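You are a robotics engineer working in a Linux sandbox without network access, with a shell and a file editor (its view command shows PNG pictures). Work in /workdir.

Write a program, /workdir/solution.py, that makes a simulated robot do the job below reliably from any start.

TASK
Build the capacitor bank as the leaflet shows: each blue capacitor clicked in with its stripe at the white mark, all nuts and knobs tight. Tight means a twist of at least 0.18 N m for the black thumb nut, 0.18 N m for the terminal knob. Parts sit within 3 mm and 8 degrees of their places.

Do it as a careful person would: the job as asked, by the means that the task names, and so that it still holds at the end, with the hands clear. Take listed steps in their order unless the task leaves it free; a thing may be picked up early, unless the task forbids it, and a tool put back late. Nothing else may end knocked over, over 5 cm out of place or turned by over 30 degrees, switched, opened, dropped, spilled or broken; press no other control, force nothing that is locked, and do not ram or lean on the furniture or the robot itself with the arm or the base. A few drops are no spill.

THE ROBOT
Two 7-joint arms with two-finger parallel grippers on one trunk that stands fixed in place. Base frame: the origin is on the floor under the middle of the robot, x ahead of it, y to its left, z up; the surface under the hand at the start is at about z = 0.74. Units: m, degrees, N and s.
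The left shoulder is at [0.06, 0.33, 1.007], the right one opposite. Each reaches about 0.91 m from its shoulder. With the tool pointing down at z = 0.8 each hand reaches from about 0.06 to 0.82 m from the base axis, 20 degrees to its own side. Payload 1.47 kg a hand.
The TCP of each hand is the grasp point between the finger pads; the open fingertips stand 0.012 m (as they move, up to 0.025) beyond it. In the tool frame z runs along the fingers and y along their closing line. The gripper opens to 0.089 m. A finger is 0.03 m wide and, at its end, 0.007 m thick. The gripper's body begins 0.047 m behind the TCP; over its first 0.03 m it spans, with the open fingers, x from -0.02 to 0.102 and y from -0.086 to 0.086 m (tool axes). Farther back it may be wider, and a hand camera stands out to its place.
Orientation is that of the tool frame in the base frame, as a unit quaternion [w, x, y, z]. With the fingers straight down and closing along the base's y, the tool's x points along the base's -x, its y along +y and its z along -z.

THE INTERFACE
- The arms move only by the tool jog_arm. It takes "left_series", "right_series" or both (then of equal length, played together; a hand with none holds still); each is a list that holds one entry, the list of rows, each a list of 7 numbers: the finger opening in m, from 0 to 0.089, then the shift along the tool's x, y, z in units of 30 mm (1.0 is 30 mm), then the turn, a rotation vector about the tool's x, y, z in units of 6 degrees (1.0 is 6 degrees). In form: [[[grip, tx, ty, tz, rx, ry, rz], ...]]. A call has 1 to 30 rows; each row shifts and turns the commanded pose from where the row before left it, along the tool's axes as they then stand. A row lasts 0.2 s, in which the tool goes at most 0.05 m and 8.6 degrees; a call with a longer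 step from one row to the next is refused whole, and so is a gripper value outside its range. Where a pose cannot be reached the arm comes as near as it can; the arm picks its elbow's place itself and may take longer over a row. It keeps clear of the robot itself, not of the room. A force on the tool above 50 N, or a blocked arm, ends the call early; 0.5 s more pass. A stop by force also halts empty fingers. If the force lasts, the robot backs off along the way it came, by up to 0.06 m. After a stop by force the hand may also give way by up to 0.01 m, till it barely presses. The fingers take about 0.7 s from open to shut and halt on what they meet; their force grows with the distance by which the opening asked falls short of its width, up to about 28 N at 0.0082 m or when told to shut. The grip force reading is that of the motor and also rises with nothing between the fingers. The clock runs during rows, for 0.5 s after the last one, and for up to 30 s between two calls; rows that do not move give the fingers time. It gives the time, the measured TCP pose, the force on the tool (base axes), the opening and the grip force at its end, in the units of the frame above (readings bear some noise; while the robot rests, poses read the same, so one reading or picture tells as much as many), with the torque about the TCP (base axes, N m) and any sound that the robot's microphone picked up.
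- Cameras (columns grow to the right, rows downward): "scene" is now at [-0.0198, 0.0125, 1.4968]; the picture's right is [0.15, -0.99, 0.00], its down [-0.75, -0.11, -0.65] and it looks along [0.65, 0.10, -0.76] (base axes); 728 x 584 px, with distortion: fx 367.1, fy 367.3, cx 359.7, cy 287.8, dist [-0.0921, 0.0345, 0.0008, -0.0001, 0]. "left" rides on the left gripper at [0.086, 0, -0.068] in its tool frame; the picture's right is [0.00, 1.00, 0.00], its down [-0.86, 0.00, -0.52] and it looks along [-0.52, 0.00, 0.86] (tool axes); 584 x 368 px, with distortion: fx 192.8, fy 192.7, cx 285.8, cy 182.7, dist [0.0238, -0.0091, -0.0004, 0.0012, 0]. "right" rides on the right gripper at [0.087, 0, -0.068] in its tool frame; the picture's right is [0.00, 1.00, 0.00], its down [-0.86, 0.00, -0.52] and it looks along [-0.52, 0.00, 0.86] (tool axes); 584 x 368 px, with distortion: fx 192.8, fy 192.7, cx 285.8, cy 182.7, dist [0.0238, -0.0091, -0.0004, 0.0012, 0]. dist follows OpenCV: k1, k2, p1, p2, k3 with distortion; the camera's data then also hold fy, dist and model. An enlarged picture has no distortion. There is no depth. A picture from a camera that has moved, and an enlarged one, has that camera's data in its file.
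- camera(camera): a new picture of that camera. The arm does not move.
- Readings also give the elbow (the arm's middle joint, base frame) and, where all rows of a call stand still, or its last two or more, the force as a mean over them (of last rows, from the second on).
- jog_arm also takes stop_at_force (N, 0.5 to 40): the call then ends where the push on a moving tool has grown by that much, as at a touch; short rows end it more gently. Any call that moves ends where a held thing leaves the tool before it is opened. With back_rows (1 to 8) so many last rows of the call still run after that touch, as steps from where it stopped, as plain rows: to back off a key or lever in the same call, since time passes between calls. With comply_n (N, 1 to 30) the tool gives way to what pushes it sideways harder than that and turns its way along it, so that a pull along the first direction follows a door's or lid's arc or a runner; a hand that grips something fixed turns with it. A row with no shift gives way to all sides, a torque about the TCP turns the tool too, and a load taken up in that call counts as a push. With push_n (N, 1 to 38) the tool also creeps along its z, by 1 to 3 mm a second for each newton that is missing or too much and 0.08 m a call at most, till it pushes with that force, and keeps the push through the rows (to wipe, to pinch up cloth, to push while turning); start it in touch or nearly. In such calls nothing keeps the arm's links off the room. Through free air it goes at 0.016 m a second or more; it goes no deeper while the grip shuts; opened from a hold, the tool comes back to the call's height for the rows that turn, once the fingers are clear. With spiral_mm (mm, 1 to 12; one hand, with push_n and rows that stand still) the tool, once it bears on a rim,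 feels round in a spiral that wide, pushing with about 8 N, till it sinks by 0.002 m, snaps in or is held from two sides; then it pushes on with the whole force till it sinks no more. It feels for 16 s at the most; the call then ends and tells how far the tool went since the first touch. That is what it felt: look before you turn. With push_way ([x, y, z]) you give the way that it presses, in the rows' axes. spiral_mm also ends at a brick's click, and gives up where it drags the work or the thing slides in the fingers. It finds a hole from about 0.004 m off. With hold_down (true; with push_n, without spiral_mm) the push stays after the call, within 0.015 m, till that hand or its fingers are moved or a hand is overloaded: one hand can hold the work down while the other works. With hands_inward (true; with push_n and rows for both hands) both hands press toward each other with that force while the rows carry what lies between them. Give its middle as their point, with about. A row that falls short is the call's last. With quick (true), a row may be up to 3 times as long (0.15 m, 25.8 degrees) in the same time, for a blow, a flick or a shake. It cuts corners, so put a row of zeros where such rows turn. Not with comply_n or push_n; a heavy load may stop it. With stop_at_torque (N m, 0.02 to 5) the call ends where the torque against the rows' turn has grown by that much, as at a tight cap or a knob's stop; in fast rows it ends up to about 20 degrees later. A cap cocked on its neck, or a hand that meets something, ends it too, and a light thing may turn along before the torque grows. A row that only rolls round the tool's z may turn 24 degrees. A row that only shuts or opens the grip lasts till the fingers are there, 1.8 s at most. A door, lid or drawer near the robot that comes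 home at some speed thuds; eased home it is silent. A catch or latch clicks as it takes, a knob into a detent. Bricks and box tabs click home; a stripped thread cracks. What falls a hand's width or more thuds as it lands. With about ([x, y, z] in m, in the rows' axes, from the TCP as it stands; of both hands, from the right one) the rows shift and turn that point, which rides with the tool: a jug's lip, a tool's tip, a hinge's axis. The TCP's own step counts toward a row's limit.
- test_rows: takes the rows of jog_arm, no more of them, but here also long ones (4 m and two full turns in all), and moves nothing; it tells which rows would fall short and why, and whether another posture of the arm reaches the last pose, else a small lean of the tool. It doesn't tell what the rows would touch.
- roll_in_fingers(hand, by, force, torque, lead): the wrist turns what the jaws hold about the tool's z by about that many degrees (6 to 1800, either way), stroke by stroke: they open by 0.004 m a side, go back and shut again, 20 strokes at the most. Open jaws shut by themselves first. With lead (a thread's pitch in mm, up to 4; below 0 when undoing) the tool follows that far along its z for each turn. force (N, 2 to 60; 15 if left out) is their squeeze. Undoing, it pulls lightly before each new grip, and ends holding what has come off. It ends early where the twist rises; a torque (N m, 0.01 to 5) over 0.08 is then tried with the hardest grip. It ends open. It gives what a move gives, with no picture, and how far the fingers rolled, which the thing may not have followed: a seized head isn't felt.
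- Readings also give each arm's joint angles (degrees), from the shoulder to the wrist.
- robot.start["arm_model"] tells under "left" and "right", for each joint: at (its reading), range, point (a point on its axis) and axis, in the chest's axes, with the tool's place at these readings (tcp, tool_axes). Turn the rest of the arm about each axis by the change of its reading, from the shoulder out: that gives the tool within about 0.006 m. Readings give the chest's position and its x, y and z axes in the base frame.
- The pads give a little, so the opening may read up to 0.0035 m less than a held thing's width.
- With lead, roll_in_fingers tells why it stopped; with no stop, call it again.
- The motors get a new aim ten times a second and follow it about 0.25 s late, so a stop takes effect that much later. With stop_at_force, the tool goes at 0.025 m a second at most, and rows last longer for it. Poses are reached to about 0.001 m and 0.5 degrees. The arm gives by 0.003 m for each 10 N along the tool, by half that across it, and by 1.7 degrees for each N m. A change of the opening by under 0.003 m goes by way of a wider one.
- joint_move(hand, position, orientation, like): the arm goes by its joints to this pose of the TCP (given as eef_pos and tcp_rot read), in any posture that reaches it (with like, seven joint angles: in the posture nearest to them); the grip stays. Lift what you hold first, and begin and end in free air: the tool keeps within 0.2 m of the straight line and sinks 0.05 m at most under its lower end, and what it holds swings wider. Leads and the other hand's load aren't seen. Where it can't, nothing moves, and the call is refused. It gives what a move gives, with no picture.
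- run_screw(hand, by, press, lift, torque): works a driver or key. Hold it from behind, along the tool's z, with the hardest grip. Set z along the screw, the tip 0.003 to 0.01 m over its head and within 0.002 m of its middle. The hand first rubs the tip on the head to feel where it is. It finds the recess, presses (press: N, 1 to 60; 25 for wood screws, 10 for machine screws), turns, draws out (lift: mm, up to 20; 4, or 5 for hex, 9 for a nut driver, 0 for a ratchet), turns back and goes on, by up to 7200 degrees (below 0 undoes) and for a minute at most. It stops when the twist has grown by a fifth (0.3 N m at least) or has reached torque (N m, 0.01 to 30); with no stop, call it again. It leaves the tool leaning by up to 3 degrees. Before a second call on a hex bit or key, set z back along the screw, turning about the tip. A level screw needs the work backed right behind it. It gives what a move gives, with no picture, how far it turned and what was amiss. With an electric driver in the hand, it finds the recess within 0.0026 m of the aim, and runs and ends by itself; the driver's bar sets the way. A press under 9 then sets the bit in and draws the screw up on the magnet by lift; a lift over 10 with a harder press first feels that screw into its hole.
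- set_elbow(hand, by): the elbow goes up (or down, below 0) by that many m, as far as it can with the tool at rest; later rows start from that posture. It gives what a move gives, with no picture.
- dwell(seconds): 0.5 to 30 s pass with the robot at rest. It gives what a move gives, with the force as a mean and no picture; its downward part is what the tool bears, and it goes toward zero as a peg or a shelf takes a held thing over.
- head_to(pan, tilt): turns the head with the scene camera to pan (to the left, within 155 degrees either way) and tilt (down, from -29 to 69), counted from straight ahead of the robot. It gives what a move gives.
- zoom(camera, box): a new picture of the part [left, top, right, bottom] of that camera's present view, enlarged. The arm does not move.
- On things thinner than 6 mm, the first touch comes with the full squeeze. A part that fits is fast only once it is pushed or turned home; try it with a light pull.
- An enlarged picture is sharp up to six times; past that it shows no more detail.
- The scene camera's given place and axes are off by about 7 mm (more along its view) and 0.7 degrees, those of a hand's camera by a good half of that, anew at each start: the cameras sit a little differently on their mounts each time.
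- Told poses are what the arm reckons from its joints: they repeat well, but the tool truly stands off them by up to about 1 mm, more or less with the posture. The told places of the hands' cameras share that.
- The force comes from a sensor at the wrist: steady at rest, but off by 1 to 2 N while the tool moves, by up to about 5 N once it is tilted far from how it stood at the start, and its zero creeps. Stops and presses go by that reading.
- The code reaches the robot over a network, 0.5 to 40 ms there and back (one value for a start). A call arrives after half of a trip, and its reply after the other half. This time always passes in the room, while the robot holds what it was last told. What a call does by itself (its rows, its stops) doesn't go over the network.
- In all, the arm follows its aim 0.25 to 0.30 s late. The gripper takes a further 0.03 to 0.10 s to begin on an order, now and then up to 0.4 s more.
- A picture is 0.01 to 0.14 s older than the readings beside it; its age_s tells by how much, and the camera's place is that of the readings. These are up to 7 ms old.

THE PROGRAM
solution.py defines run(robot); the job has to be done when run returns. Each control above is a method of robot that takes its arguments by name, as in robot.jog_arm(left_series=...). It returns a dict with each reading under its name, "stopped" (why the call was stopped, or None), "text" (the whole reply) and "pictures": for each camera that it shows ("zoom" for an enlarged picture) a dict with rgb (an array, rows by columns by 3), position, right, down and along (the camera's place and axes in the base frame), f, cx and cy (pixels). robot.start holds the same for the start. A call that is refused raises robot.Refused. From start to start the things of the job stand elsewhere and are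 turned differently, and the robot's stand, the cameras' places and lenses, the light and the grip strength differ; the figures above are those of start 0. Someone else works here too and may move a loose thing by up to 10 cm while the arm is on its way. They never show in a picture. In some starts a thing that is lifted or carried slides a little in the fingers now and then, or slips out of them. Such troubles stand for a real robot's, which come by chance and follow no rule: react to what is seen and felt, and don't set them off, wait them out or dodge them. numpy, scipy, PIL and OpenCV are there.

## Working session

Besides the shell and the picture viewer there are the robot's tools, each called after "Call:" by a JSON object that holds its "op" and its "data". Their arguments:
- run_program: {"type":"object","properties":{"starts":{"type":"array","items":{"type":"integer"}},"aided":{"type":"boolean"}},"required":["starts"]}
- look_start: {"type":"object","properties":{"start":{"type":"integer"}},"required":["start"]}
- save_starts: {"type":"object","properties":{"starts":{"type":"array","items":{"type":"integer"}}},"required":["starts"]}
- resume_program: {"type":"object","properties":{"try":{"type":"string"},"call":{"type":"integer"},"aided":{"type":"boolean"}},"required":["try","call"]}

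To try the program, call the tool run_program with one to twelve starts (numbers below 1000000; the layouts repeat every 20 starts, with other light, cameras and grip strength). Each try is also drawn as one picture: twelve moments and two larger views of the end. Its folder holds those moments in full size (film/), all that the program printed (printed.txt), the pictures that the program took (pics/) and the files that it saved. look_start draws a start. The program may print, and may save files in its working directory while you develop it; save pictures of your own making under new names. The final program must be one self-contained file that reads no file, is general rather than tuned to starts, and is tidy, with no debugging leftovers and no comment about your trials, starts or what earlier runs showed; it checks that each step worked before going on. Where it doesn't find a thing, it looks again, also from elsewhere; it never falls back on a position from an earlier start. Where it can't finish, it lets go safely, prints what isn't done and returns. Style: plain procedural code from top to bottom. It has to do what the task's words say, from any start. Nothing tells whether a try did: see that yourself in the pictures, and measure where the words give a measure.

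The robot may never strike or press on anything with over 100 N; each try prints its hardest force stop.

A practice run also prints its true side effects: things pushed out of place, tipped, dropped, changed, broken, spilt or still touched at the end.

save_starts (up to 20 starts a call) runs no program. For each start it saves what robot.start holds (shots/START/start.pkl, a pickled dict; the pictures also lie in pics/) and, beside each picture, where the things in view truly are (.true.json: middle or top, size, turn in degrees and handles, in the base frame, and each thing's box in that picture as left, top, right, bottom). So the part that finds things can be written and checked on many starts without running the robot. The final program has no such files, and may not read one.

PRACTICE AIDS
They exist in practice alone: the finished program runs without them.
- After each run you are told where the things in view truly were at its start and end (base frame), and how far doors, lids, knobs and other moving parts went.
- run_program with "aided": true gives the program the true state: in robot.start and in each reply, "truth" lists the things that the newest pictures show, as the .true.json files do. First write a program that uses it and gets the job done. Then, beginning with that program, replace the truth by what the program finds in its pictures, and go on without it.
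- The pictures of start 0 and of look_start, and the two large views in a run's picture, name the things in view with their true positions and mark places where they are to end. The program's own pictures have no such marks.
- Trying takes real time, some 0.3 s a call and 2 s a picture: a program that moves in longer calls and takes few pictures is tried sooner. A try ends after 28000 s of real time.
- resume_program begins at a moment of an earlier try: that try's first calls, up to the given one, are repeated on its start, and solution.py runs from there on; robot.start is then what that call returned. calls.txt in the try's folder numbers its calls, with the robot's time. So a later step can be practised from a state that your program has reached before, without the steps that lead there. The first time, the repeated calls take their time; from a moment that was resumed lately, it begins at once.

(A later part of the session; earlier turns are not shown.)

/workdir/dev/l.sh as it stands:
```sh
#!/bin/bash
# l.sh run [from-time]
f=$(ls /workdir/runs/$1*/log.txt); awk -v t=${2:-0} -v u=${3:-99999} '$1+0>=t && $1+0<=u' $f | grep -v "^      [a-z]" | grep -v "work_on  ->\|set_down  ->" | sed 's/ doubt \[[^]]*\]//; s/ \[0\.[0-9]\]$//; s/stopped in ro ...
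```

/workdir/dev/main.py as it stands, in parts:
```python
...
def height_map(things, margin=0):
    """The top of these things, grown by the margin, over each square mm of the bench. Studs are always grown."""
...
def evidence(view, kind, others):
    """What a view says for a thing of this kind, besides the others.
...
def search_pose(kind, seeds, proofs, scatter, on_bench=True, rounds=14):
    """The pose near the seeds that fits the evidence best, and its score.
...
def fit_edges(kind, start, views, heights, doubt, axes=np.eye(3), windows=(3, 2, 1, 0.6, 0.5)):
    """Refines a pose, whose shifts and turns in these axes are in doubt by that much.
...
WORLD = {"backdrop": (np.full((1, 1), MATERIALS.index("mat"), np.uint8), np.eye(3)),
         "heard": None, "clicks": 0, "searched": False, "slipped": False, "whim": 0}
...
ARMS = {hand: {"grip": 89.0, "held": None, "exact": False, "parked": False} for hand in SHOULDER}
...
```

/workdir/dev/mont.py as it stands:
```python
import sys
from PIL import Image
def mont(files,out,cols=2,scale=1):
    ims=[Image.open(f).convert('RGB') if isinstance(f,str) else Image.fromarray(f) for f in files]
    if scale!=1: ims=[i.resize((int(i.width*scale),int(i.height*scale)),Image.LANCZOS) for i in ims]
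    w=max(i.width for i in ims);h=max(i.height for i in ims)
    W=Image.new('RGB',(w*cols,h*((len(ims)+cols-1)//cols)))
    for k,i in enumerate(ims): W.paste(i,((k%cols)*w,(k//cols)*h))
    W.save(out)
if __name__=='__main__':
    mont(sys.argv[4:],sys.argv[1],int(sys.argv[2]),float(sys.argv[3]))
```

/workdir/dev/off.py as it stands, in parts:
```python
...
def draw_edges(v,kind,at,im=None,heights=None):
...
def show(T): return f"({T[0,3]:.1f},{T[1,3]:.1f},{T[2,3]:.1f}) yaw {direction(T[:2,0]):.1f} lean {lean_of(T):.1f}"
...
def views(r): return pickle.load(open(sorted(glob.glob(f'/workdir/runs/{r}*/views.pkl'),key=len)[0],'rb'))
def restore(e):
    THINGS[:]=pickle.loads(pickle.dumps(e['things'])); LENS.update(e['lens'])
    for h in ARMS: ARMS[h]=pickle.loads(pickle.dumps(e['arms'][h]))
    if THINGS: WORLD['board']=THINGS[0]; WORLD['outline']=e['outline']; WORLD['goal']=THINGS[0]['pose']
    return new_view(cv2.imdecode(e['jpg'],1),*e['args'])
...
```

Call:
{"op": "run_program", "data": {"starts": [100,101,102,103,104,105,106,107,108,109]}}

```text
start 100: the program ran to its end; ended at 1284 s after 475 calls; force stops 0; side effects: none; picture: runs/048_start100/film.png
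truly, at the start (base frame, m): link board middle [0.617, 0.078, 0.781], turned -99.0 degrees; hold-down strap middle [0.45, 0.026, 0.745], turned -84.0 degrees; sleeved bus bar middle [0.478, 0.437, 0.757], turned -96.0 degrees; sleeved bus bar middle [0.475, -0.252, 0.757], turned 122.0 degrees; snubber capacitor middle [0.606, -0.188, 0.757], turned 96.0 degrees; link capacitor middle [0.671, 0.321, 0.765], turned -4.0 degrees; link capacitor middle [0.812, 0.374, 0.765], turned 93.0 degrees; link capacitor middle [0.76, 0.284, 0.765], turned 41.0 degrees; link capacitor middle [0.625, 0.254, 0.765], turned 129.0 degrees; link capacitor middle [0.528, 0.252, 0.765], turned 26.0 degrees; link capacitor middle [0.539, 0.344, 0.765], turned 57.0 degrees; black thumb nut middle [0.72, -0.095, 0.748], turned 118.0 degrees; terminal knob middle [0.813, -0.309, 0.751], turned -155.0 degrees; black thumb nut middle [0.767, -0.259, 0.748], turned 112.0 degrees; terminal knob middle [0.627, -0.293, 0.751], turned 136.0 degrees
truly, at the end (base frame, m): link board middle [0.616, 0.077, 0.781], turned -99.0 degrees; hold-down strap middle [0.642, 0.073, 0.809], turned -98.0 degrees; sleeved bus bar middle [0.559, 0.159, 0.791], turned 81.0 degrees; sleeved bus bar middle [0.538, 0.016, 0.791], turned -99.0 degrees; snubber capacitor middle [0.548, 0.088, 0.772], turned -99.0 degrees; link capacitor middle [0.611, 0.078, 0.779], turned -98.0 degrees; link capacitor middle [0.68, 0.12, 0.779], turned -98.0 degrees; link capacitor middle [0.619, 0.13, 0.779], turned -98.0 degrees; link capacitor middle [0.665, 0.017, 0.779], turned -99.0 degrees; link capacitor middle [0.603, 0.027, 0.779], turned -98.0 degrees; link capacitor middle [0.672, 0.069, 0.779], turned -98.0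 degrees; black thumb nut middle [0.655, 0.164, 0.822], turned 121.0 degrees; terminal knob middle [0.555, 0.13, 0.791], turned -145.0 degrees; black thumb nut middle [0.628, -0.017, 0.822], turned 97.0 degrees; terminal knob middle [0.542, 0.045, 0.791], turned 123.0 degrees
The capacitor bank is built.
sim 1283.7 pics 118

start 101: the program ran to its end; ended at 1099 s after 390 calls; force stops 0; side effects: none; picture: runs/048_start101/film.png
truly, at the start (base frame, m): link board middle [0.533, -0.055, 0.781], turned -96.0 degrees; hold-down strap middle [0.351, -0.132, 0.745], turned -94.0 degrees; sleeved bus bar middle [0.39, 0.205, 0.757], turned -166.0 degrees; sleeved bus bar middle [0.347, -0.358, 0.757], turned 115.0 degrees; snubber capacitor middle [0.505, -0.305, 0.757], turned -73.0 degrees; link capacitor middle [0.557, 0.109, 0.765], turned -71.0 degrees; link capacitor middle [0.582, 0.245, 0.765], turned 176.0 degrees; link capacitor middle [0.732, 0.344, 0.765], turned 60.0 degrees; link capacitor middle [0.364, 0.14, 0.765], turned -5.0 degrees; link capacitor middle [0.488, 0.186, 0.765], turned 137.0 degrees; link capacitor middle [0.415, 0.347, 0.765], turned 154.0 degrees; black thumb nut middle [0.613, -0.26, 0.748], turned -163.0 degrees; terminal knob middle [0.772, -0.317, 0.751], turned -161.0 degrees; black thumb nut middle [0.669, -0.372, 0.748], turned 48.0 degrees; terminal knob middle [0.439, -0.345, 0.751], turned -69.0 degrees
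truly, at the end (base frame, m): link board middle [0.536, -0.055, 0.781], turned -97.0 degrees; hold-down strap middle [0.562, -0.058, 0.809], turned -96.0 degrees; sleeved bus bar middle [0.477, 0.024, 0.791], turned 84.0 degrees; sleeved bus bar middle [0.46, -0.119, 0.791], turned -96.0 degrees; snubber capacitor middle [0.469, -0.046, 0.772], turned -97.0 degrees; link capacitor middle [0.586, -0.113, 0.779], turned -96.0 degrees; link capacitor middle [0.531, -0.054, 0.779], turned -96.0 degrees; link capacitor middle [0.598, -0.01, 0.779], turned -96.0 degrees; link capacitor middle [0.525, -0.106, 0.779], turned -95.0 degrees; link capacitor middle [0.592, -0.062, 0.779], turned -96.0 degrees; link capacitor middle [0.537, -0.003, 0.779], turned -96.0 degrees; black thumb nut middle [0.572, 0.033, 0.822], turned -161.0 degrees; terminal knob middle [0.473, -0.005, 0.791], turned -152.0 degrees; black thumb nut middle [0.551, -0.149, 0.822], turned 36.0 degrees; terminal knob middle [0.463, -0.09, 0.791], turned -64.0 degrees
The capacitor bank is built.
sim 1098.6 pics 104

start 102: the program ran to its end; ended at 1381 s after 500 calls; force stops 0; side effects: none; picture: runs/048_start102/film.png
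truly, at the start (base frame, m): link board middle [0.647, -0.085, 0.781], turned -92.0 degrees; hold-down strap middle [0.46, -0.258, 0.745], turned 104.0 degrees; sleeved bus bar middle [0.504, 0.217, 0.757], turned 140.0 degrees; sleeved bus bar middle [0.521, 0.112, 0.757], turned 83.0 degrees; snubber capacitor middle [0.57, -0.354, 0.757], turned 89.0 degrees; link capacitor middle [0.702, 0.083, 0.765], turned -88.0 degrees; link capacitor middle [0.711, 0.19, 0.765], turned -71.0 degrees; link capacitor middle [0.726, 0.274, 0.765], turned 94.0 degrees; link capacitor middle [0.488, -0.015, 0.765], turned 96.0 degrees; link capacitor middle [0.651, 0.221, 0.765], turned -78.0 degrees; link capacitor middle [0.565, 0.35, 0.765], turned -152.0 degrees; black thumb nut middle [0.671, -0.254, 0.748], turned -60.0 degrees; terminal knob middle [0.744, -0.45, 0.751], turned -144.0 degrees; black thumb nut middle [0.739, -0.256, 0.748], turned -79.0 degrees; terminal knob middle [0.653, -0.34, 0.751], turned -39.0 degrees
truly, at the end (base frame, m): link board middle [0.629, -0.094, 0.781], turned -92.0 degrees; hold-down strap middle [0.655, -0.095, 0.809], turned 88.0 degrees; sleeved bus bar middle [0.564, -0.019, 0.791], turned 89.0 degrees; sleeved bus bar middle [0.558, -0.164, 0.791], turned -92.0 degrees; snubber capacitor middle [0.56, -0.091, 0.772], turned -92.0 degrees; link capacitor middle [0.684, -0.148, 0.779], turned -92.0 degrees; link capacitor middle [0.686, -0.096, 0.779], turned -92.0 degrees; link capacitor middle [0.687, -0.044, 0.779], turned -92.0 degrees; link capacitor middle [0.622, -0.146, 0.779], turned -91.0 degrees; link capacitor middle [0.624, -0.094, 0.779], turned -92.0 degrees; link capacitor middle [0.625, -0.042, 0.779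], turned -91.0 degrees; black thumb nut middle [0.658, -0.003, 0.822], turned -47.0 degrees; terminal knob middle [0.562, -0.048, 0.791], turned -123.0 degrees; black thumb nut middle [0.652, -0.187, 0.822], turned -104.0 degrees; terminal knob middle [0.559, -0.134, 0.791], turned -43.0 degrees
The capacitor bank is built.
sim 1380.9 pics 112

start 103: the program ran to its end; ended at 1247 s after 464 calls; force stops 0; side effects: none; picture: runs/048_start103/film.png
truly, at the start (base frame, m): link board middle [0.661, -0.002, 0.781], turned -88.0 degrees; hold-down strap middle [0.521, 0.017, 0.745], turned -88.0 degrees; sleeved bus bar middle [0.453, -0.032, 0.757], turned -80.0 degrees; sleeved bus bar middle [0.504, -0.225, 0.757], turned 146.0 degrees; snubber capacitor middle [0.698, -0.258, 0.757], turned 25.0 degrees; link capacitor middle [0.675, 0.181, 0.765], turned 171.0 degrees; link capacitor middle [0.751, 0.299, 0.765], turned -88.0 degrees; link capacitor middle [0.791, 0.389, 0.765], turned -88.0 degrees; link capacitor middle [0.535, 0.165, 0.765], turned 168.0 degrees; link capacitor middle [0.661, 0.312, 0.765], turned -172.0 degrees; link capacitor middle [0.688, 0.478, 0.765], turned -87.0 degrees; black thumb nut middle [0.624, -0.193, 0.748], turned -87.0 degrees; terminal knob middle [0.7, -0.387, 0.751], turned 77.0 degrees; black thumb nut middle [0.708, -0.168, 0.748], turned 32.0 degrees; terminal knob middle [0.69, -0.455, 0.751], turned -40.0 degrees
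truly, at the end (base frame, m): link board middle [0.613, 0.006, 0.781], turned -88.0 degrees; hold-down strap middle [0.639, 0.007, 0.809], turned -88.0 degrees; sleeved bus bar middle [0.543, 0.077, 0.791], turned 92.0 degrees; sleeved bus bar middle [0.547, -0.069, 0.791], turned -88.0 degrees; snubber capacitor middle [0.545, 0.005, 0.772], turned -88.0 degrees; link capacitor middle [0.672, -0.044, 0.779], turned -88.0 degrees; link capacitor middle [0.67, 0.008, 0.779], turned -89.0 degrees; link capacitor middle [0.668, 0.06, 0.779], turned -88.0 degrees; link capacitor middle [0.61, -0.046, 0.779], turned -88.0 degrees; link capacitor middle [0.608, 0.006, 0.779], turned -87.0 degrees; link capacitor middle [0.606, 0.058, 0.779], turned -87.0 degrees; black thumb nut middle [0.642, -0.085, 0.822], turned -117.0 degrees; terminal knob middle [0.543, 0.047, 0.791], turned 75.0 degrees; black thumb nut middle [0.636, 0.099, 0.822], turned 38.0 degrees; terminal knob middle [0.546, -0.039, 0.791], turned -58.0 degrees
The capacitor bank is built.
sim 1246.7 pics 112

start 104: the program ran to its end; ended at 1277 s after 491 calls; force stops 0; side effects: none; picture: runs/048_start104/film.png
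truly, at the start (base frame, m): link board middle [0.631, 0.005, 0.781], turned -85.0 degrees; hold-down strap middle [0.463, 0.132, 0.745], turned 92.0 degrees; sleeved bus bar middle [0.635, 0.484, 0.757], turned -84.0 degrees; sleeved bus bar middle [0.714, -0.246, 0.757], turned -91.0 degrees; snubber capacitor middle [0.573, -0.246, 0.757], turned -73.0 degrees; link capacitor middle [0.696, 0.211, 0.765], turned 92.0 degrees; link capacitor middle [0.769, 0.251, 0.765], turned -159.0 degrees; link capacitor middle [0.844, 0.264, 0.765], turned -99.0 degrees; link capacitor middle [0.549, 0.196, 0.765], turned -99.0 degrees; link capacitor middle [0.709, 0.269, 0.765], turned -176.0 degrees; link capacitor middle [0.564, 0.319, 0.765], turned -67.0 degrees; black thumb nut middle [0.674, -0.165, 0.748], turned 77.0 degrees; terminal knob middle [0.608, -0.374, 0.751], turned 63.0 degrees; black thumb nut middle [0.714, -0.338, 0.748], turned 177.0 degrees; terminal knob middle [0.691, -0.389, 0.751], turned -65.0 degrees
truly, at the end (base frame, m): link board middle [0.603, 0.043, 0.781], turned -85.0 degrees; hold-down strap middle [0.629, 0.045, 0.809], turned -85.0 degrees; sleeved bus bar middle [0.528, 0.11, 0.791], turned 95.0 degrees; sleeved bus bar middle [0.541, -0.034, 0.791], turned -85.0 degrees; snubber capacitor middle [0.534, 0.038, 0.772], turned -85.0 degrees; link capacitor middle [0.664, -0.004, 0.779], turned -85.0 degrees; link capacitor middle [0.655, 0.1, 0.779], turned -86.0 degrees; link capacitor middle [0.659, 0.048, 0.779], turned -85.0 degrees; link capacitor middle [0.602, -0.009, 0.779], turned -85.0 degrees; link capacitor middle [0.598, 0.043, 0.779], turned -86.0 degrees; link capacitor middle [0.593, 0.095, 0.779], turned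 -86.0 degrees; black thumb nut middle [0.621, 0.137, 0.822], turned 68.0 degrees; terminal knob middle [0.531, 0.081, 0.791], turned 70.0 degrees; black thumb nut middle [0.636, -0.046, 0.822], turned 165.0 degrees; terminal knob middle [0.538, -0.005, 0.791], turned -57.0 degrees
The capacitor bank is built.
sim 1277.0 pics 117

start 105: the program ran to its end; ended at 1533 s after 672 calls; force stops 0; side effects: none; picture: runs/048_start105/film.png
truly, at the start (base frame, m): link board middle [0.676, 0.046, 0.781], turned -90.0 degrees; hold-down strap middle [0.553, 0.319, 0.745], turned 91.0 degrees; sleeved bus bar middle [0.522, 0.107, 0.757], turned 95.0 degrees; sleeved bus bar middle [0.6, -0.119, 0.757], turned 12.0 degrees; snubber capacitor middle [0.635, -0.279, 0.757], turned -112.0 degrees; link capacitor middle [0.706, 0.239, 0.765], turned -127.0 degrees; link capacitor middle [0.755, 0.326, 0.765], turned 93.0 degrees; link capacitor middle [0.876, 0.393, 0.765], turned -89.0 degrees; link capacitor middle [0.626, 0.206, 0.765], turned 115.0 degrees; link capacitor middle [0.63, 0.304, 0.765], turned -15.0 degrees; link capacitor middle [0.795, 0.423, 0.765], turned 174.0 degrees; black thumb nut middle [0.75, -0.154, 0.748], turned 72.0 degrees; terminal knob middle [0.82, -0.213, 0.751], turned -100.0 degrees; black thumb nut middle [0.772, -0.237, 0.748], turned 107.0 degrees; terminal knob middle [0.527, -0.254, 0.751], turned 44.0 degrees
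truly, at the end (base frame, m): link board middle [0.617, 0.066, 0.781], turned -90.0 degrees; hold-down strap middle [0.643, 0.066, 0.809], turned 90.0 degrees; sleeved bus bar middle [0.549, 0.139, 0.791], turned 90.0 degrees; sleeved bus bar middle [0.548, -0.006, 0.791], turned -92.0 degrees; snubber capacitor middle [0.548, 0.067, 0.772], turned -90.0 degrees; link capacitor middle [0.673, 0.014, 0.779], turned -91.0 degrees; link capacitor middle [0.674, 0.066, 0.779], turned -90.0 degrees; link capacitor middle [0.674, 0.118, 0.779], turned -90.0 degrees; link capacitor middle [0.611, 0.014, 0.779], turned -90.0 degrees; link capacitor middle [0.612, 0.066, 0.779], turned -90.0 degrees; link capacitor middle [0.612, 0.118, 0.779], turned -89.0 degrees; black thumb nut middle [0.643, 0.158, 0.822], turned 110.0 degrees; terminal knob middle [0.549, 0.109, 0.791], turned -91.0 degrees; black thumb nut middle [0.642, -0.026, 0.822], turned 117.0 degrees; terminal knob middle [0.548, 0.023, 0.791], turned 44.0 degrees
Setback: the red bar slipped out
Setback: the red bar slipped out
Setback: the snubber sits badly in the fingers
Setback: the red knob sits badly in the fingers
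Setback: the red knob sits badly in the fingers
Setback: the red knob sits badly in the fingers
Setback: the blue knob sits badly in the fingers
Setback: the blue knob sits badly in the fingers
The capacitor bank is built.
sim 1532.8 pics 149

start 106: the program ran to its end; ended at 1265 s after 469 calls; force stops 0; side effects: none; picture: runs/048_start106/film.png
truly, at the start (base frame, m): link board middle [0.637, 0.0, 0.781], turned -173.0 degrees; hold-down strap middle [0.455, 0.029, 0.745], turned -87.0 degrees; sleeved bus bar middle [0.478, 0.195, 0.757], turned -138.0 degrees; sleeved bus bar middle [0.463, -0.253, 0.757], turned 177.0 degrees; snubber capacitor middle [0.628, -0.231, 0.757], turned 101.0 degrees; link capacitor middle [0.67, 0.274, 0.765], turned 19.0 degrees; link capacitor middle [0.738, 0.367, 0.765], turned 42.0 degrees; link capacitor middle [0.675, 0.462, 0.765], turned -43.0 degrees; link capacitor middle [0.701, 0.198, 0.765], turned 24.0 degrees; link capacitor middle [0.521, 0.32, 0.765], turned 113.0 degrees; link capacitor middle [0.616, 0.366, 0.765], turned 113.0 degrees; black thumb nut middle [0.69, -0.198, 0.748], turned 95.0 degrees; terminal knob middle [0.808, -0.338, 0.751], turned -178.0 degrees; black thumb nut middle [0.87, -0.185, 0.748], turned 65.0 degrees; terminal knob middle [0.558, -0.292, 0.751], turned -171.0 degrees
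truly, at the end (base frame, m): link board middle [0.568, -0.005, 0.781], turned -173.0 degrees; hold-down strap middle [0.571, -0.031, 0.809], turned -173.0 degrees; sleeved bus bar middle [0.632, 0.072, 0.791], turned 6.0 degrees; sleeved bus bar middle [0.488, 0.054, 0.791], turned -172.0 degrees; snubber capacitor middle [0.559, 0.062, 0.772], turned -173.0 degrees; link capacitor middle [0.574, -0.062, 0.779], turned -173.0 degrees; link capacitor middle [0.567, 0.0, 0.779], turned -173.0 degrees; link capacitor middle [0.619, 0.006, 0.779], turned -172.0 degrees; link capacitor middle [0.523, -0.068, 0.779], turned -173.0 degrees; link capacitor middle [0.626, -0.055, 0.779], turned -173.0 degrees; link capacitor middle [0.515, -0.006, 0.779], turned -172.0 degrees; black thumb nut middle [0.662, -0.02, 0.822], turned 111.0 degrees; terminal knob middle [0.602, 0.068, 0.791], turned 173.0 degrees; black thumb nut middle [0.479, -0.041, 0.822], turned 19.0 degrees; terminal knob middle [0.517, 0.058, 0.791], turned -161.0 degrees
The capacitor bank is built.
sim 1264.8 pics 116

start 107: the program ran to its end; ended at 1288 s after 475 calls; force stops 0; side effects: none; picture: runs/048_start107/film.png
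truly, at the start (base frame, m): link board middle [0.589, 0.056, 0.781], turned -92.0 degrees; hold-down strap middle [0.412, 0.121, 0.745], turned -75.0 degrees; sleeved bus bar middle [0.437, 0.35, 0.757], turned 119.0 degrees; sleeved bus bar middle [0.421, -0.355, 0.757], turned 65.0 degrees; snubber capacitor middle [0.492, -0.153, 0.757], turned 70.0 degrees; link capacitor middle [0.635, 0.237, 0.765], turned -20.0 degrees; link capacitor middle [0.757, 0.359, 0.765], turned 56.0 degrees; link capacitor middle [0.665, 0.363, 0.765], turned 116.0 degrees; link capacitor middle [0.474, 0.268, 0.765], turned -113.0 degrees; link capacitor middle [0.587, 0.321, 0.765], turned -88.0 degrees; link capacitor middle [0.639, 0.453, 0.765], turned -77.0 degrees; black thumb nut middle [0.582, -0.096, 0.748], turned -8.0 degrees; terminal knob middle [0.77, -0.299, 0.751], turned -43.0 degrees; black thumb nut middle [0.582, -0.142, 0.748], turned -2.0 degrees; terminal knob middle [0.589, -0.222, 0.751], turned 17.0 degrees
truly, at the end (base frame, m): link board middle [0.59, 0.054, 0.781], turned -91.0 degrees; hold-down strap middle [0.616, 0.054, 0.809], turned -91.0 degrees; sleeved bus bar middle [0.524, 0.129, 0.791], turned 88.0 degrees; sleeved bus bar middle [0.52, -0.016, 0.791], turned -91.0 degrees; snubber capacitor middle [0.522, 0.057, 0.772], turned -91.0 degrees; link capacitor middle [0.583, 0.002, 0.779], turned -91.0 degrees; link capacitor middle [0.586, 0.106, 0.779], turned -91.0 degrees; link capacitor middle [0.647, 0.053, 0.779], turned -91.0 degrees; link capacitor middle [0.645, 0.001, 0.779], turned -92.0 degrees; link capacitor middle [0.585, 0.054, 0.779], turned -91.0 degrees; link capacitor middle [0.648, 0.105, 0.779], turned -91.0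 degrees; black thumb nut middle [0.618, 0.146, 0.822], turned -17.0 degrees; terminal knob middle [0.523, 0.099, 0.791], turned -27.0 degrees; black thumb nut middle [0.614, -0.038, 0.822], turned -171.0 degrees; terminal knob middle [0.521, 0.013, 0.791], turned 12.0 degrees
Setback: the nut slipped out
The capacitor bank is built.
sim 1288.4 pics 123

start 108: the program ran to its end; ended at 1311 s after 482 calls; force stops 0; side effects: none; picture: runs/048_start108/film.png
truly, at the start (base frame, m): link board middle [0.652, -0.026, 0.781], turned -100.0 degrees; hold-down strap middle [0.44, -0.295, 0.745], turned -91.0 degrees; sleeved bus bar middle [0.532, 0.187, 0.757], turned -86.0 degrees; sleeved bus bar middle [0.471, 0.004, 0.757], turned -178.0 degrees; snubber capacitor middle [0.565, -0.232, 0.757], turned -54.0 degrees; link capacitor middle [0.696, 0.177, 0.765], turned 14.0 degrees; link capacitor middle [0.802, 0.316, 0.765], turned 43.0 degrees; link capacitor middle [0.663, 0.479, 0.765], turned 163.0 degrees; link capacitor middle [0.476, 0.124, 0.765], turned 175.0 degrees; link capacitor middle [0.698, 0.259, 0.765], turned 9.0 degrees; link capacitor middle [0.532, 0.361, 0.765], turned 34.0 degrees; black thumb nut middle [0.679, -0.192, 0.748], turned -169.0 degrees; terminal knob middle [0.603, -0.328, 0.751], turned -21.0 degrees; black thumb nut middle [0.753, -0.224, 0.748], turned -89.0 degrees; terminal knob middle [0.522, -0.374, 0.751], turned -115.0 degrees
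truly, at the end (base frame, m): link board middle [0.613, -0.017, 0.781], turned -101.0 degrees; hold-down strap middle [0.639, -0.021, 0.809], turned -101.0 degrees; sleeved bus bar middle [0.56, 0.066, 0.791], turned 80.0 degrees; sleeved bus bar middle [0.533, -0.076, 0.791], turned -101.0 degrees; snubber capacitor middle [0.547, -0.004, 0.772], turned -101.0 degrees; link capacitor middle [0.599, -0.067, 0.779], turned -100.0 degrees; link capacitor middle [0.679, 0.023, 0.779], turned -100.0 degrees; link capacitor middle [0.618, 0.035, 0.779], turned -100.0 degrees; link capacitor middle [0.66, -0.079, 0.779], turned -100.0 degrees; link capacitor middle [0.669, -0.028, 0.779], turned -101.0 degrees; link capacitor middle [0.609, -0.016, 0.779], turned -101.0 degrees; black thumb nut middle [0.656, 0.068, 0.822], turned -179.0 degrees; terminal knob middle [0.555, 0.038, 0.791], turned -5.0 degrees; black thumb nut middle [0.622, -0.112, 0.822], turned -114.0 degrees; terminal knob middle [0.539, -0.047, 0.791], turned -101.0 degrees
The capacitor bank is built.
sim 1311.3 pics 116

start 109: the program ran to its end; ended at 1205 s after 436 calls; force stops 0; side effects: none; picture: runs/048_start109/film.png
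truly, at the start (base frame, m): link board middle [0.597, -0.133, 0.781], turned -96.0 degrees; hold-down strap middle [0.397, 0.016, 0.745], turned 100.0 degrees; sleeved bus bar middle [0.535, 0.279, 0.757], turned -128.0 degrees; sleeved bus bar middle [0.411, -0.287, 0.757], turned -80.0 degrees; snubber capacitor middle [0.493, -0.35, 0.757], turned -112.0 degrees; link capacitor middle [0.635, 0.072, 0.765], turned 173.0 degrees; link capacitor middle [0.704, 0.15, 0.765], turned -113.0 degrees; link capacitor middle [0.737, 0.252, 0.765], turned 34.0 degrees; link capacitor middle [0.563, 0.082, 0.765], turned 20.0 degrees; link capacitor middle [0.5, 0.093, 0.765], turned -1.0 degrees; link capacitor middle [0.378, 0.187, 0.765], turned 92.0 degrees; black thumb nut middle [0.613, -0.347, 0.748], turned 148.0 degrees; terminal knob middle [0.822, -0.457, 0.751], turned 37.0 degrees; black thumb nut middle [0.552, -0.48, 0.748], turned 74.0 degrees; terminal knob middle [0.563, -0.427, 0.751], turned 174.0 degrees
truly, at the end (base frame, m): link board middle [0.598, -0.132, 0.781], turned -96.0 degrees; hold-down strap middle [0.624, -0.134, 0.809], turned 84.0 degrees; sleeved bus bar middle [0.537, -0.054, 0.791], turned 84.0 degrees; sleeved bus bar middle [0.524, -0.198, 0.791], turned -95.0 degrees; snubber capacitor middle [0.531, -0.125, 0.772], turned -96.0 degrees; link capacitor middle [0.654, -0.138, 0.779], turned -96.0 degrees; link capacitor middle [0.598, -0.08, 0.779], turned -95.0 degrees; link capacitor middle [0.659, -0.086, 0.779], turned -95.0 degrees; link capacitor middle [0.649, -0.189, 0.779], turned -95.0 degrees; link capacitor middle [0.588, -0.184, 0.779], turned -96.0 degrees; link capacitor middle [0.593, -0.132, 0.779],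 turned -95.0 degrees; black thumb nut middle [0.632, -0.043, 0.822], turned 160.0 degrees; terminal knob middle [0.534, -0.083, 0.791], turned 24.0 degrees; black thumb nut middle [0.615, -0.226, 0.822], turned 79.0 degrees; terminal knob middle [0.526, -0.168, 0.791], turned 174.0 degrees
The capacitor bank is built.
sim 1204.8 pics 111
```

```bash
cd /workdir/dev; ./l.sh 048_start105 880 1420 | grep -v "joint_move\|home_in\|arm_agrees\|jog F5\|push_n" | cut -c1-165 | head -80
```

```text
  885.4 # 92 put_in left (-43,-67,34|180,0) -> None under 33.7
  890.2 # 93 sight_board view -> True (615.3,67.5,0|-90.2,0)share 0.70
  890.2 # 94 measure_seated left red bar(548.5,110.8,34|89.8,0) -> [0.21, -0.36, 1.41, 0.37, 1.22, 0.31] best 0.67
  890.2 # 94 > work_on blue bar (43,-67,34|0,0)
  903.0 # 95 sight_board view False -> True (617.4,65.2,0|-90.4,0)share 0.62
  903.0 # 96 inspect right blue bar(571.3,-126.3,0|12,0) None -> True  share 0.56
  903.0 # 96 > shift blue bar(571.3,-126.3,0|12,0) (43,-67,34|0,0)
  908.8 # 96 take right blue bar(571.3,-126.3,0|12,0) (67.7,0,36.6|-90,180) 4.50 16 -> None w=4.8
  908.8 # 96 > set_down right (625,-150,36.6|-100,180)
  912.9 # 96    jog F3 at (625,-150.2,36.4|-100,179.7) F=[0.5, 0.6, 0.6] w=4.8 touch
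  920.1 # 96 shift  -> None 
  920.1 # 96 > work_on blue bar (43,-67,34|0,0)
  930.9 # 97 sight_board view False -> True (617.1,65.6,0|-90,0)share 0.60
  930.9 # 98 inspect right blue bar(559.1,-136.1,0|-10.5,0) 169.97 -> True  share 0.42
  936.5 # 98 take right blue bar(559.1,-136.1,0|-10.5,0) (58,0,26.6|180,180) 21 14 -> None w=20.9
  941.0 # 99 measure_held right 2 -> True [57.9, -2.1, 28.7, 7.2, 0.1, 179.5]best 0.55
  941.0 #100 sight_board view -> True (618,66.5,0|-90.3,0)share 0.61
  948.9 #100 put_in right (43,-67,34|0,0) -> None under 31.5
  953.8 #101 sight_board view -> True (617.3,66.7,0|-90.3,0)share 0.61
  953.8 #102 measure_seated right blue bar(550,24.1,34|-90.3,0) -> [-0.03, 1.32, 0.21, 0.85, 2.65, -1.5] best 0.73
  953.8 #102 > work_on snubber (0,-67,15|0,0)
  956.2 #103 sight_board view False -> False (617.3,66.7,0|-90.3,0)share 0.00
  956.2 #104 inspect right snubber(636.8,-281,0|-112.7,0) 67.66 -> True  share 0.79
  961.5 #104 take right snubber(636.8,-281,0|-112.7,0) (0,0,34.9|180,180) 26 14 -> None w=26.0
  966.1 #105 measure_held right 2 -> False [-0.4, 0, 34.8, -0.1, 0, 179.9]best 0.28
  967.0 #105 SETBACK the snubber sits badly in the fingers
  967.0 #105 > set_down right (550,-150,34.8|29.6,179.9)
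  973.1 #105    jog F3 at (550.4,-150.5,34.9|29.7,179.9) F=[0.6, 0.5, 0.9] w=26.0 touch
  982.7 #105 > work_on snubber (0,-67,15|0,0)
  984.0 #106 sight_board view False -> True (618.2,65.3,0|-90.4,0)share 0.85
  984.0 #107 inspect right snubber(552.7,-151.2,0|-150.7,0) 29.71 -> True  share 0.84
  989.9 #107 take right snubber(552.7,-151.2,0|-150.7,0) (0,0,34.9|180,180) 26 14 -> None w=26.0
  994.9 #108 measure_held right 2 -> True [-1.2, -0.8, 34.6, -0.2, -0, 178.4]best 0.53
  994.9 #109 sight_board view -> True (617.5,66.2,0|-90.6,0)share 0.60
 1000.8 #110 measure_held right 2 -> True [-2.3, -0.9, 38.4, -1.9, 0, 178.4]best 0.42
 1001.8 #111 measure_held right 2 -> True [-4.2, -2.1, 41.8, 1.7, -0.1, 179.8]best 0.51
 1001.8 #112 sight_board view -> True (618,66.5,0|-90.6,0)share 0.56
 1007.1 #113 measure_held right 2 -> True [-4.3, -2.1, 41.7, -0.3, 0.1, -179.9]best 0.64
 1012.6 #113 put_in right (0,-67,15|0,0) -> None under 13.5
 1016.4 #114 sight_board view -> True (617.8,66.4,0|-90.5,0)share 0.60
 1016.4 #115 measure_seated right snubber(550.8,67,15|-90.5,0) -> [0.22, -1.02, -1.12, 0.16, -0.19, -0.04] best 0.64
 1016.4 #115 > work_on red knob (-43,-67,39|0,0)
 1019.2 #116 sight_board view False -> False (617.8,66.4,0|-90.5,0)share 0.81
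 1019.2 #117 inspect right red knob(821.6,-215.5,0|18.9,0) None -> True  share 0.60
 1019.2 #117 > shift red knob(821.6,-215.5,0|18.9,0) (-43,-67,39|0,0)
 1026.5 #117 take right red knob(821.6,-215.5,0|18.9,0) (-9.1,-2.4,31.6|15,150) 26.00 16 -> None w=25.3
 1026.5 #117 > set_down right (725,-225,31.6|20,150)
 1030.5 #117    jog F3 at (725.1,-224.9,31.8|19.9,149.9) F=[0.6, 1.4, 0.9] w=25.3 
 1035.7 #117 shift  -> None 
 1035.7 #117 > work_on red knob (-43,-67,39|0,0)
 1037.2 #118 sight_board view False -> False (617.8,66.4,0|-90.5,0)share 0.53
 1037.2 #119 inspect right red knob(733.7,-223.8,0|5,0) 24.77 -> True  share 0.71
 1042.2 #119 take right red knob(733.7,-223.8,0|5,0) (0,0,32.4|20,180) 26 14 -> None w=25.5
 1047.5 #120 measure_held right 1 -> False [0.1, 0.1, 32.5, -0.1, 0, 19.9]best 0.28
 1048.5 #120 SETBACK the red knob sits badly in the fingers
 1048.5 #120 > set_down right (550,-125,32.5|49.4,179.9)
 1055.2 #120    jog F3 at (550.2,-125.3,33|49.4,179.9) F=[0, 0.5, 0.7] w=25.5 
 1060.2 #120 > work_on red knob (-43,-67,39|0,0)
 1061.7 #121 sight_board view False -> True (618.2,65,0|-90.4,0)share 0.79
 1061.7 #122 inspect right red knob(551.8,-127,0|33,0) 29.52 -> True  share 0.69
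 1066.6 #122 take right red knob(551.8,-127,0|33,0) (0,0,32.4|0,180) 26 14 -> None w=26.0
 1070.2 #123 measure_held right 1 -> False [0.2, 0, 33, -0, -0.1, -0.1]best 0.22
 1071.1 #123 SETBACK the red knob sits badly in the fingers
 1071.1 #123 > set_down right (550,-125,33|39.5,179.9)
 1076.7 #123    jog F3 at (550.9,-125.3,34.1|39.6,179.8) F=[0, 0.5, 0.7] w=26.0 
 1081.5 #123 > work_on red knob (-43,-67,39|0,0)
 1082.8 #124 sight_board view False -> True (618.4,65.2,0|-90.3,0)share 0.81
 1082.8 #125 inspect right red knob(552,-127.1,0|35.9,0) 39.73 -> True  share 0.71
 1088.4 #125 take right red knob(552,-127.1,0|35.9,0) (0,0,32.4|-40,180) 26 14 -> None w=25.5
 1092.1 #126 measure_held right 1 -> False [0.5, -0.5, 32.8, 0.1, 0.1, -40.0]best 0.14
 1093.0 #126 SETBACK the red knob sits badly in the fingers
 1093.0 #126 > set_down right (550,-125,32.8|-20.4,179.9)
 1100.1 #126    jog F3 at (550.7,-124.5,33|-20.5,179.7) F=[-0.1, 0.5, 1.0] w=25.5 
 1112.9 #127 discover 1 
 1112.9 #127 survey  -> None
 1112.9 #127 > work_on red knob (-43,-67,39|0,0)
 1120.8 #128 sight_board view False -> True (615.8,67,0|-90.4,0)share 0.71
 1120.8 #129 inspect left red knob(548,-124.1,0|20.9,0) -58.58 -> True  share 0.75
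 1126.1 #129 take left red knob(548,-124.1,0|20.9,0) (0,0,32.4|-80,180) 26 14 -> None w=25.3
 1129.7 #130 measure_held left 1 -> True [-0.1, -0.2, 32.5, -0.4, -0.5, -80.0]best 0.74
```

```bash
cd /workdir/dev; grep -h "calibrate" /workdir/runs/048*/log.txt | cut -c1-175; grep -h "measure_held right" /workdir/runs/048_start105/log.txt | cut -c1-120; cat > t19.py <<'EOF'
from off import *
V=views('048_start105'); ims=[]
for i in (99,105,120,123,126,130):
    v=restore(V[i-1]); e=V[i-1]; h=[h for h in ARMS if ARMS[h]['held']][0]; held=ARMS[h]['held']; v['open'][:]=1
    ims.append(draw_edges(v,held['kind'],e['told'][h]@held['grasp']))
mont(ims,3,'/workdir/pics/a.png') if 0 else cv2.imwrite('/workdir/pics/a.png',np.vstack([np.hstack(ims[:3]),np.hstack(ims[3:])])[...,::-1])
EOF
python3 t19.py
```

```text
   68.4 #  9 calibrate  -> None {'left': [-3.2, -0.92, 7.19, -0.13, -0.15, 0.02], 'right': [1.91, -0.93, 6.94, -0.2, 0.01, -0.14]}(617.0,78.4,0.0|-99.1,0.0) [1.8]
   71.8 #  9 calibrate  -> None {'left': [1.88, -0.0, 0.19, -0.56, 0.43, -0.12], 'right': [-0.83, -0.99, 11.11, -0.08, -0.01, -0.16]}(532.2,-55.0,0.0|-96.5,0.0) [1.7]
   76.2 #  9 calibrate  -> None {'left': [5.3, 2.04, -0.45, -0.15, -0.0, -0.2], 'right': [5.19, -3.74, -2.31, -0.25, 0.1, -0.13]}(645.8,-84.3,0.0|-92.0,0.0) [1.9]
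   68.8 #  9 calibrate  -> None {'left': [0.98, -2.95, 0.45, -0.24, -0.06, -0.11], 'right': [-2.43, 0.29, 0.42, -0.19, 0.15, -0.17]}(659.5,-1.9,0.0|-88.1,0.0) [1.7]
   67.6 #  9 calibrate  -> None {'left': [-0.38, 0.27, 5.65, -0.09, 0.05, 0.1], 'right': [2.57, -0.13, -0.39, -0.14, 0.14, -0.03]}(629.8,5.2,0.0|-85.2,0.0) [1.8]
   73.8 #  9 calibrate  -> None {'left': [1.49, -0.26, -1.16, 0.05, -0.08, 0.04], 'right': [6.14, -3.87, 1.42, -0.18, -0.51, -0.04]}(676.0,46.8,0.0|-89.7,0.0) [1.7]
   71.9 #  9 calibrate  -> None {'left': [-0.21, 1.13, -4.63, -0.11, -0.02, -0.0], 'right': [1.64, 4.71, 4.93, -0.35, -0.19, -0.46]}(637.0,0.9,0.0|-172.8,0.0) [1.7]
   71.1 #  9 calibrate  -> None {'left': [4.1, 0.55, 8.49, -0.22, -0.19, 0.23], 'right': [-3.68, -0.45, 0.96, -0.53, 0.02, 0.03]}(587.1,56.2,0.0|-91.7,0.0) [1.8]
   68.2 #  9 calibrate  -> None {'left': [-4.42, -1.52, 6.23, -0.24, -0.06, -0.36], 'right': [-0.89, -1.21, -5.14, -0.2, 0.13, 0.13]}(650.9,-26.1,0.0|-100.3,0.0) [1.8]
   75.2 #  9 calibrate  -> None {'left': [-1.29, 1.29, -4.75, -0.51, 0.48, 0.24], 'right': [4.32, 1.29, -6.29, -0.28, -0.13, 0.68]}(595.9,-132.6,0.0|-96.1,0.0) [1.9]
  659.9 # 77 measure_held right 1 -> True [-1.2, -2.4, 35.2, -4.7, 0.7, 160.0]best 0.52 [0.1]
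  941.0 # 99 measure_held right 2 -> True [57.9, -2.1, 28.7, 7.2, 0.1, 179.5]best 0.55 [0.2]
  966.1 #105 measure_held right 2 -> False [-0.4, 0.0, 34.8, -0.1, 0.0, 179.9]best 0.28 [0.1]
  994.9 #108 measure_held right 2 -> True [-1.2, -0.8, 34.6, -0.2, -0.0, 178.4]best 0.53 [0.1]
 1000.8 #110 measure_held right 2 -> True [-2.3, -0.9, 38.4, -1.9, 0.0, 178.4]best 0.42 [0.2]
 1001.8 #111 measure_held right 2 -> True [-4.2, -2.1, 41.8, 1.7, -0.1, 179.8]best 0.51 [0.2]
 1007.1 #113 measure_held right 2 -> True [-4.3, -2.1, 41.7, -0.3, 0.1, -179.9]best 0.64 [0.1]
 1047.5 #120 measure_held right 1 -> False [0.1, 0.1, 32.5, -0.1, 0.0, 19.9]best 0.28 [0.1]
 1070.2 #123 measure_held right 1 -> False [0.2, 0.0, 33.0, -0.0, -0.1, -0.1]best 0.22 [0.1]
 1092.1 #126 measure_held right 1 -> False [0.5, -0.5, 32.8, 0.1, 0.1, -40.0]best 0.14 [0.2]
 1310.7 #138 measure_held right 1 -> False [-0.3, -0.2, 32.1, -0.1, -0.0, 40.0]best 0.33 [0.2]
 1334.8 #141 measure_held right 1 -> False [-0.1, -0.1, 32.5, -0.1, 0.1, 60.0]best 0.35 [0.2]
 1357.9 #144 measure_held right 1 -> True [-1.5, 1.5, 32.8, 0.1, -0.2, 40.0]best 0.38 [0.2]
```

View /workdir/pics/a.png

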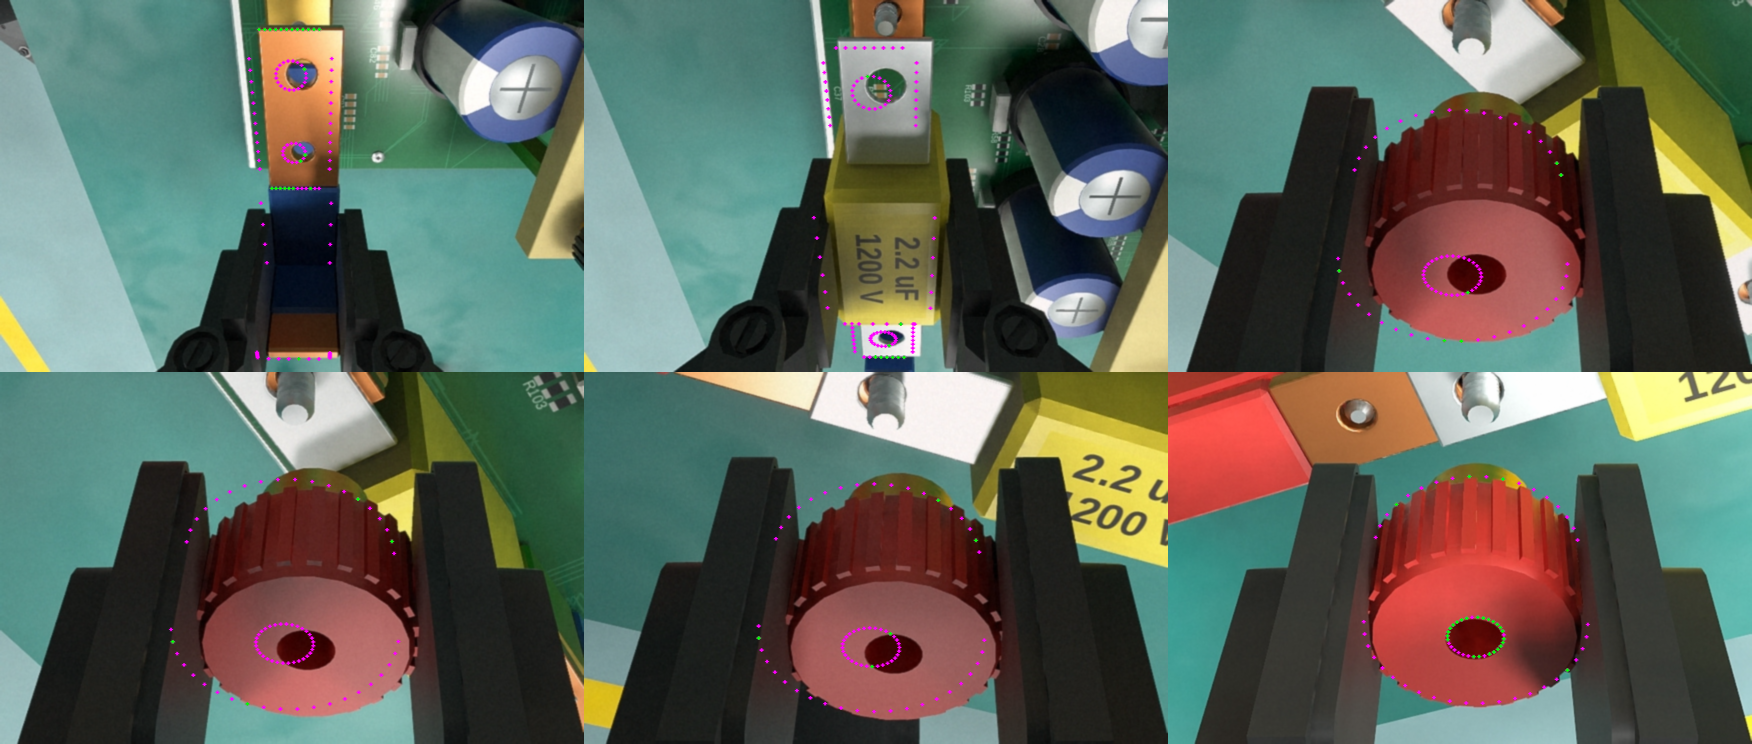

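```bash
cd /workdir/dev; cat > t20.py <<'EOF'
from off import *
import sys
for run in sys.argv[1:]:
    V=views(run); print(run); S=[]
    for i,e in enumerate(V[:12]):
        if e['tag']!='calibrate': continue
        v=restore(e); h=min(ARMS,key=lambda h:norm(e['told'][h][:3,3]-v['pose'][:3,3]))
        b=WORLD['board']['pose']
        rough,_=search_pose("board",[b]*4,[evidence(v,"board",[])],(15,15,0,0,0,3))
        at,share,d=fit_edges("board",rough,[v],height_map([{"kind":"board","pose":rough}]),(5,5,8,1,1,2),windows=(5,3,2,1,0.6,0.5))
        print(i+1,h,show(e['told'][h]),'|',show(at),f'{share:.2f}',d)
EOF
python3 t20.py 048_start105 048_start104
```

```text
048_start105
2 left (650.5,-55.1,153.3) yaw -159.2 lean 160.1 | (676.8,46.8,0.6) yaw -89.4 lean 0.1 0.75 [0.32 0.33 0.4  0.18 0.17 0.12]
3 left (591.9,2.8,164.7) yaw -69.7 lean 179.9 | (676.2,49.5,-1.3) yaw -89.6 lean 0.1 0.71 [0.2  0.27 0.48 0.21 0.27 0.1 ]
4 left (654.2,143.5,166.0) yaw 20.6 lean 179.8 | (674.4,49.1,-0.9) yaw -89.4 lean 0.1 0.69 [0.16 0.3  0.44 0.23 0.31 0.12]
5 left (741.3,139.7,152.7) yaw 110.3 lean 160.0 | (675.0,46.7,-0.6) yaw -89.6 lean 0.1 0.75 [0.14 0.31 0.27 0.15 0.25 0.11]
6 right (732.4,-26.2,151.8) yaw -123.5 lean 160.2 | (679.9,44.9,2.5) yaw -89.6 lean 0.1 0.75 [0.1  0.22 0.23 0.13 0.2  0.09]
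7 right (670.7,-50.7,165.0) yaw -13.7 lean 179.9 | (675.3,49.9,1.9) yaw -89.7 lean 0.0 0.76 [0.16 0.25 0.36 0.19 0.23 0.1 ]
8 right (586.5,84.4,165.1) yaw 76.8 lean 179.8 | (673.1,44.8,3.4) yaw -89.6 lean 0.0 0.65 [0.19 0.25 0.41 0.18 0.23 0.1 ]
9 right (633.7,130.6,151.6) yaw -173.6 lean 160.0 | (678.3,41.9,3.4) yaw -89.7 lean 0.2 0.72 [0.26 0.18 0.31 0.18 0.13 0.12]
048_start104
2 left (598.9,-101.3,152.9) yaw -164.4 lean 160.1 | (624.2,4.7,2.4) yaw -85.1 lean 0.8 0.56 [0.31 0.34 0.41 0.22 0.17 0.14]
3 left (537.2,-32.2,165.1) yaw -74.9 lean 179.6 | (630.2,2.3,4.4) yaw -85.2 lean 0.4 0.60 [0.24 0.25 0.44 0.21 0.23 0.12]
4 left (617.2,98.7,165.4) yaw 15.1 lean 179.9 | (632.5,6.5,4.1) yaw -85.1 lean 0.2 0.59 [0.2  0.3  0.46 0.22 0.31 0.12]
5 left (706.4,90.8,153.3) yaw 105.5 lean 159.9 | (628.1,10.2,3.0) yaw -85.3 lean 0.4 0.61 [0.17 0.35 0.33 0.14 0.23 0.12]
6 right (705.4,-73.4,151.3) yaw -104.1 lean 160.1 | (634.3,3.5,-1.1) yaw -85.4 lean 0.3 0.73 [0.15 0.31 0.29 0.15 0.24 0.12]
7 right (622.9,-91.9,165.1) yaw -14.9 lean 179.7 | (632.6,6.9,0.0) yaw -85.3 lean 0.2 0.73 [0.16 0.25 0.37 0.2  0.28 0.11]
8 right (544.5,43.1,164.5) yaw 75.7 lean 179.8 | (628.2,5.0,-0.1) yaw -85.3 lean 0.3 0.63 [0.19 0.24 0.43 0.2  0.27 0.1 ]
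9 right (591.8,113.2,151.2) yaw 165.5 lean 160.0 | (630.0,1.1,0.0) yaw -85.4 lean 0.3 0.69 [0.41 0.39 0.46 0.18 0.17 0.13]
```

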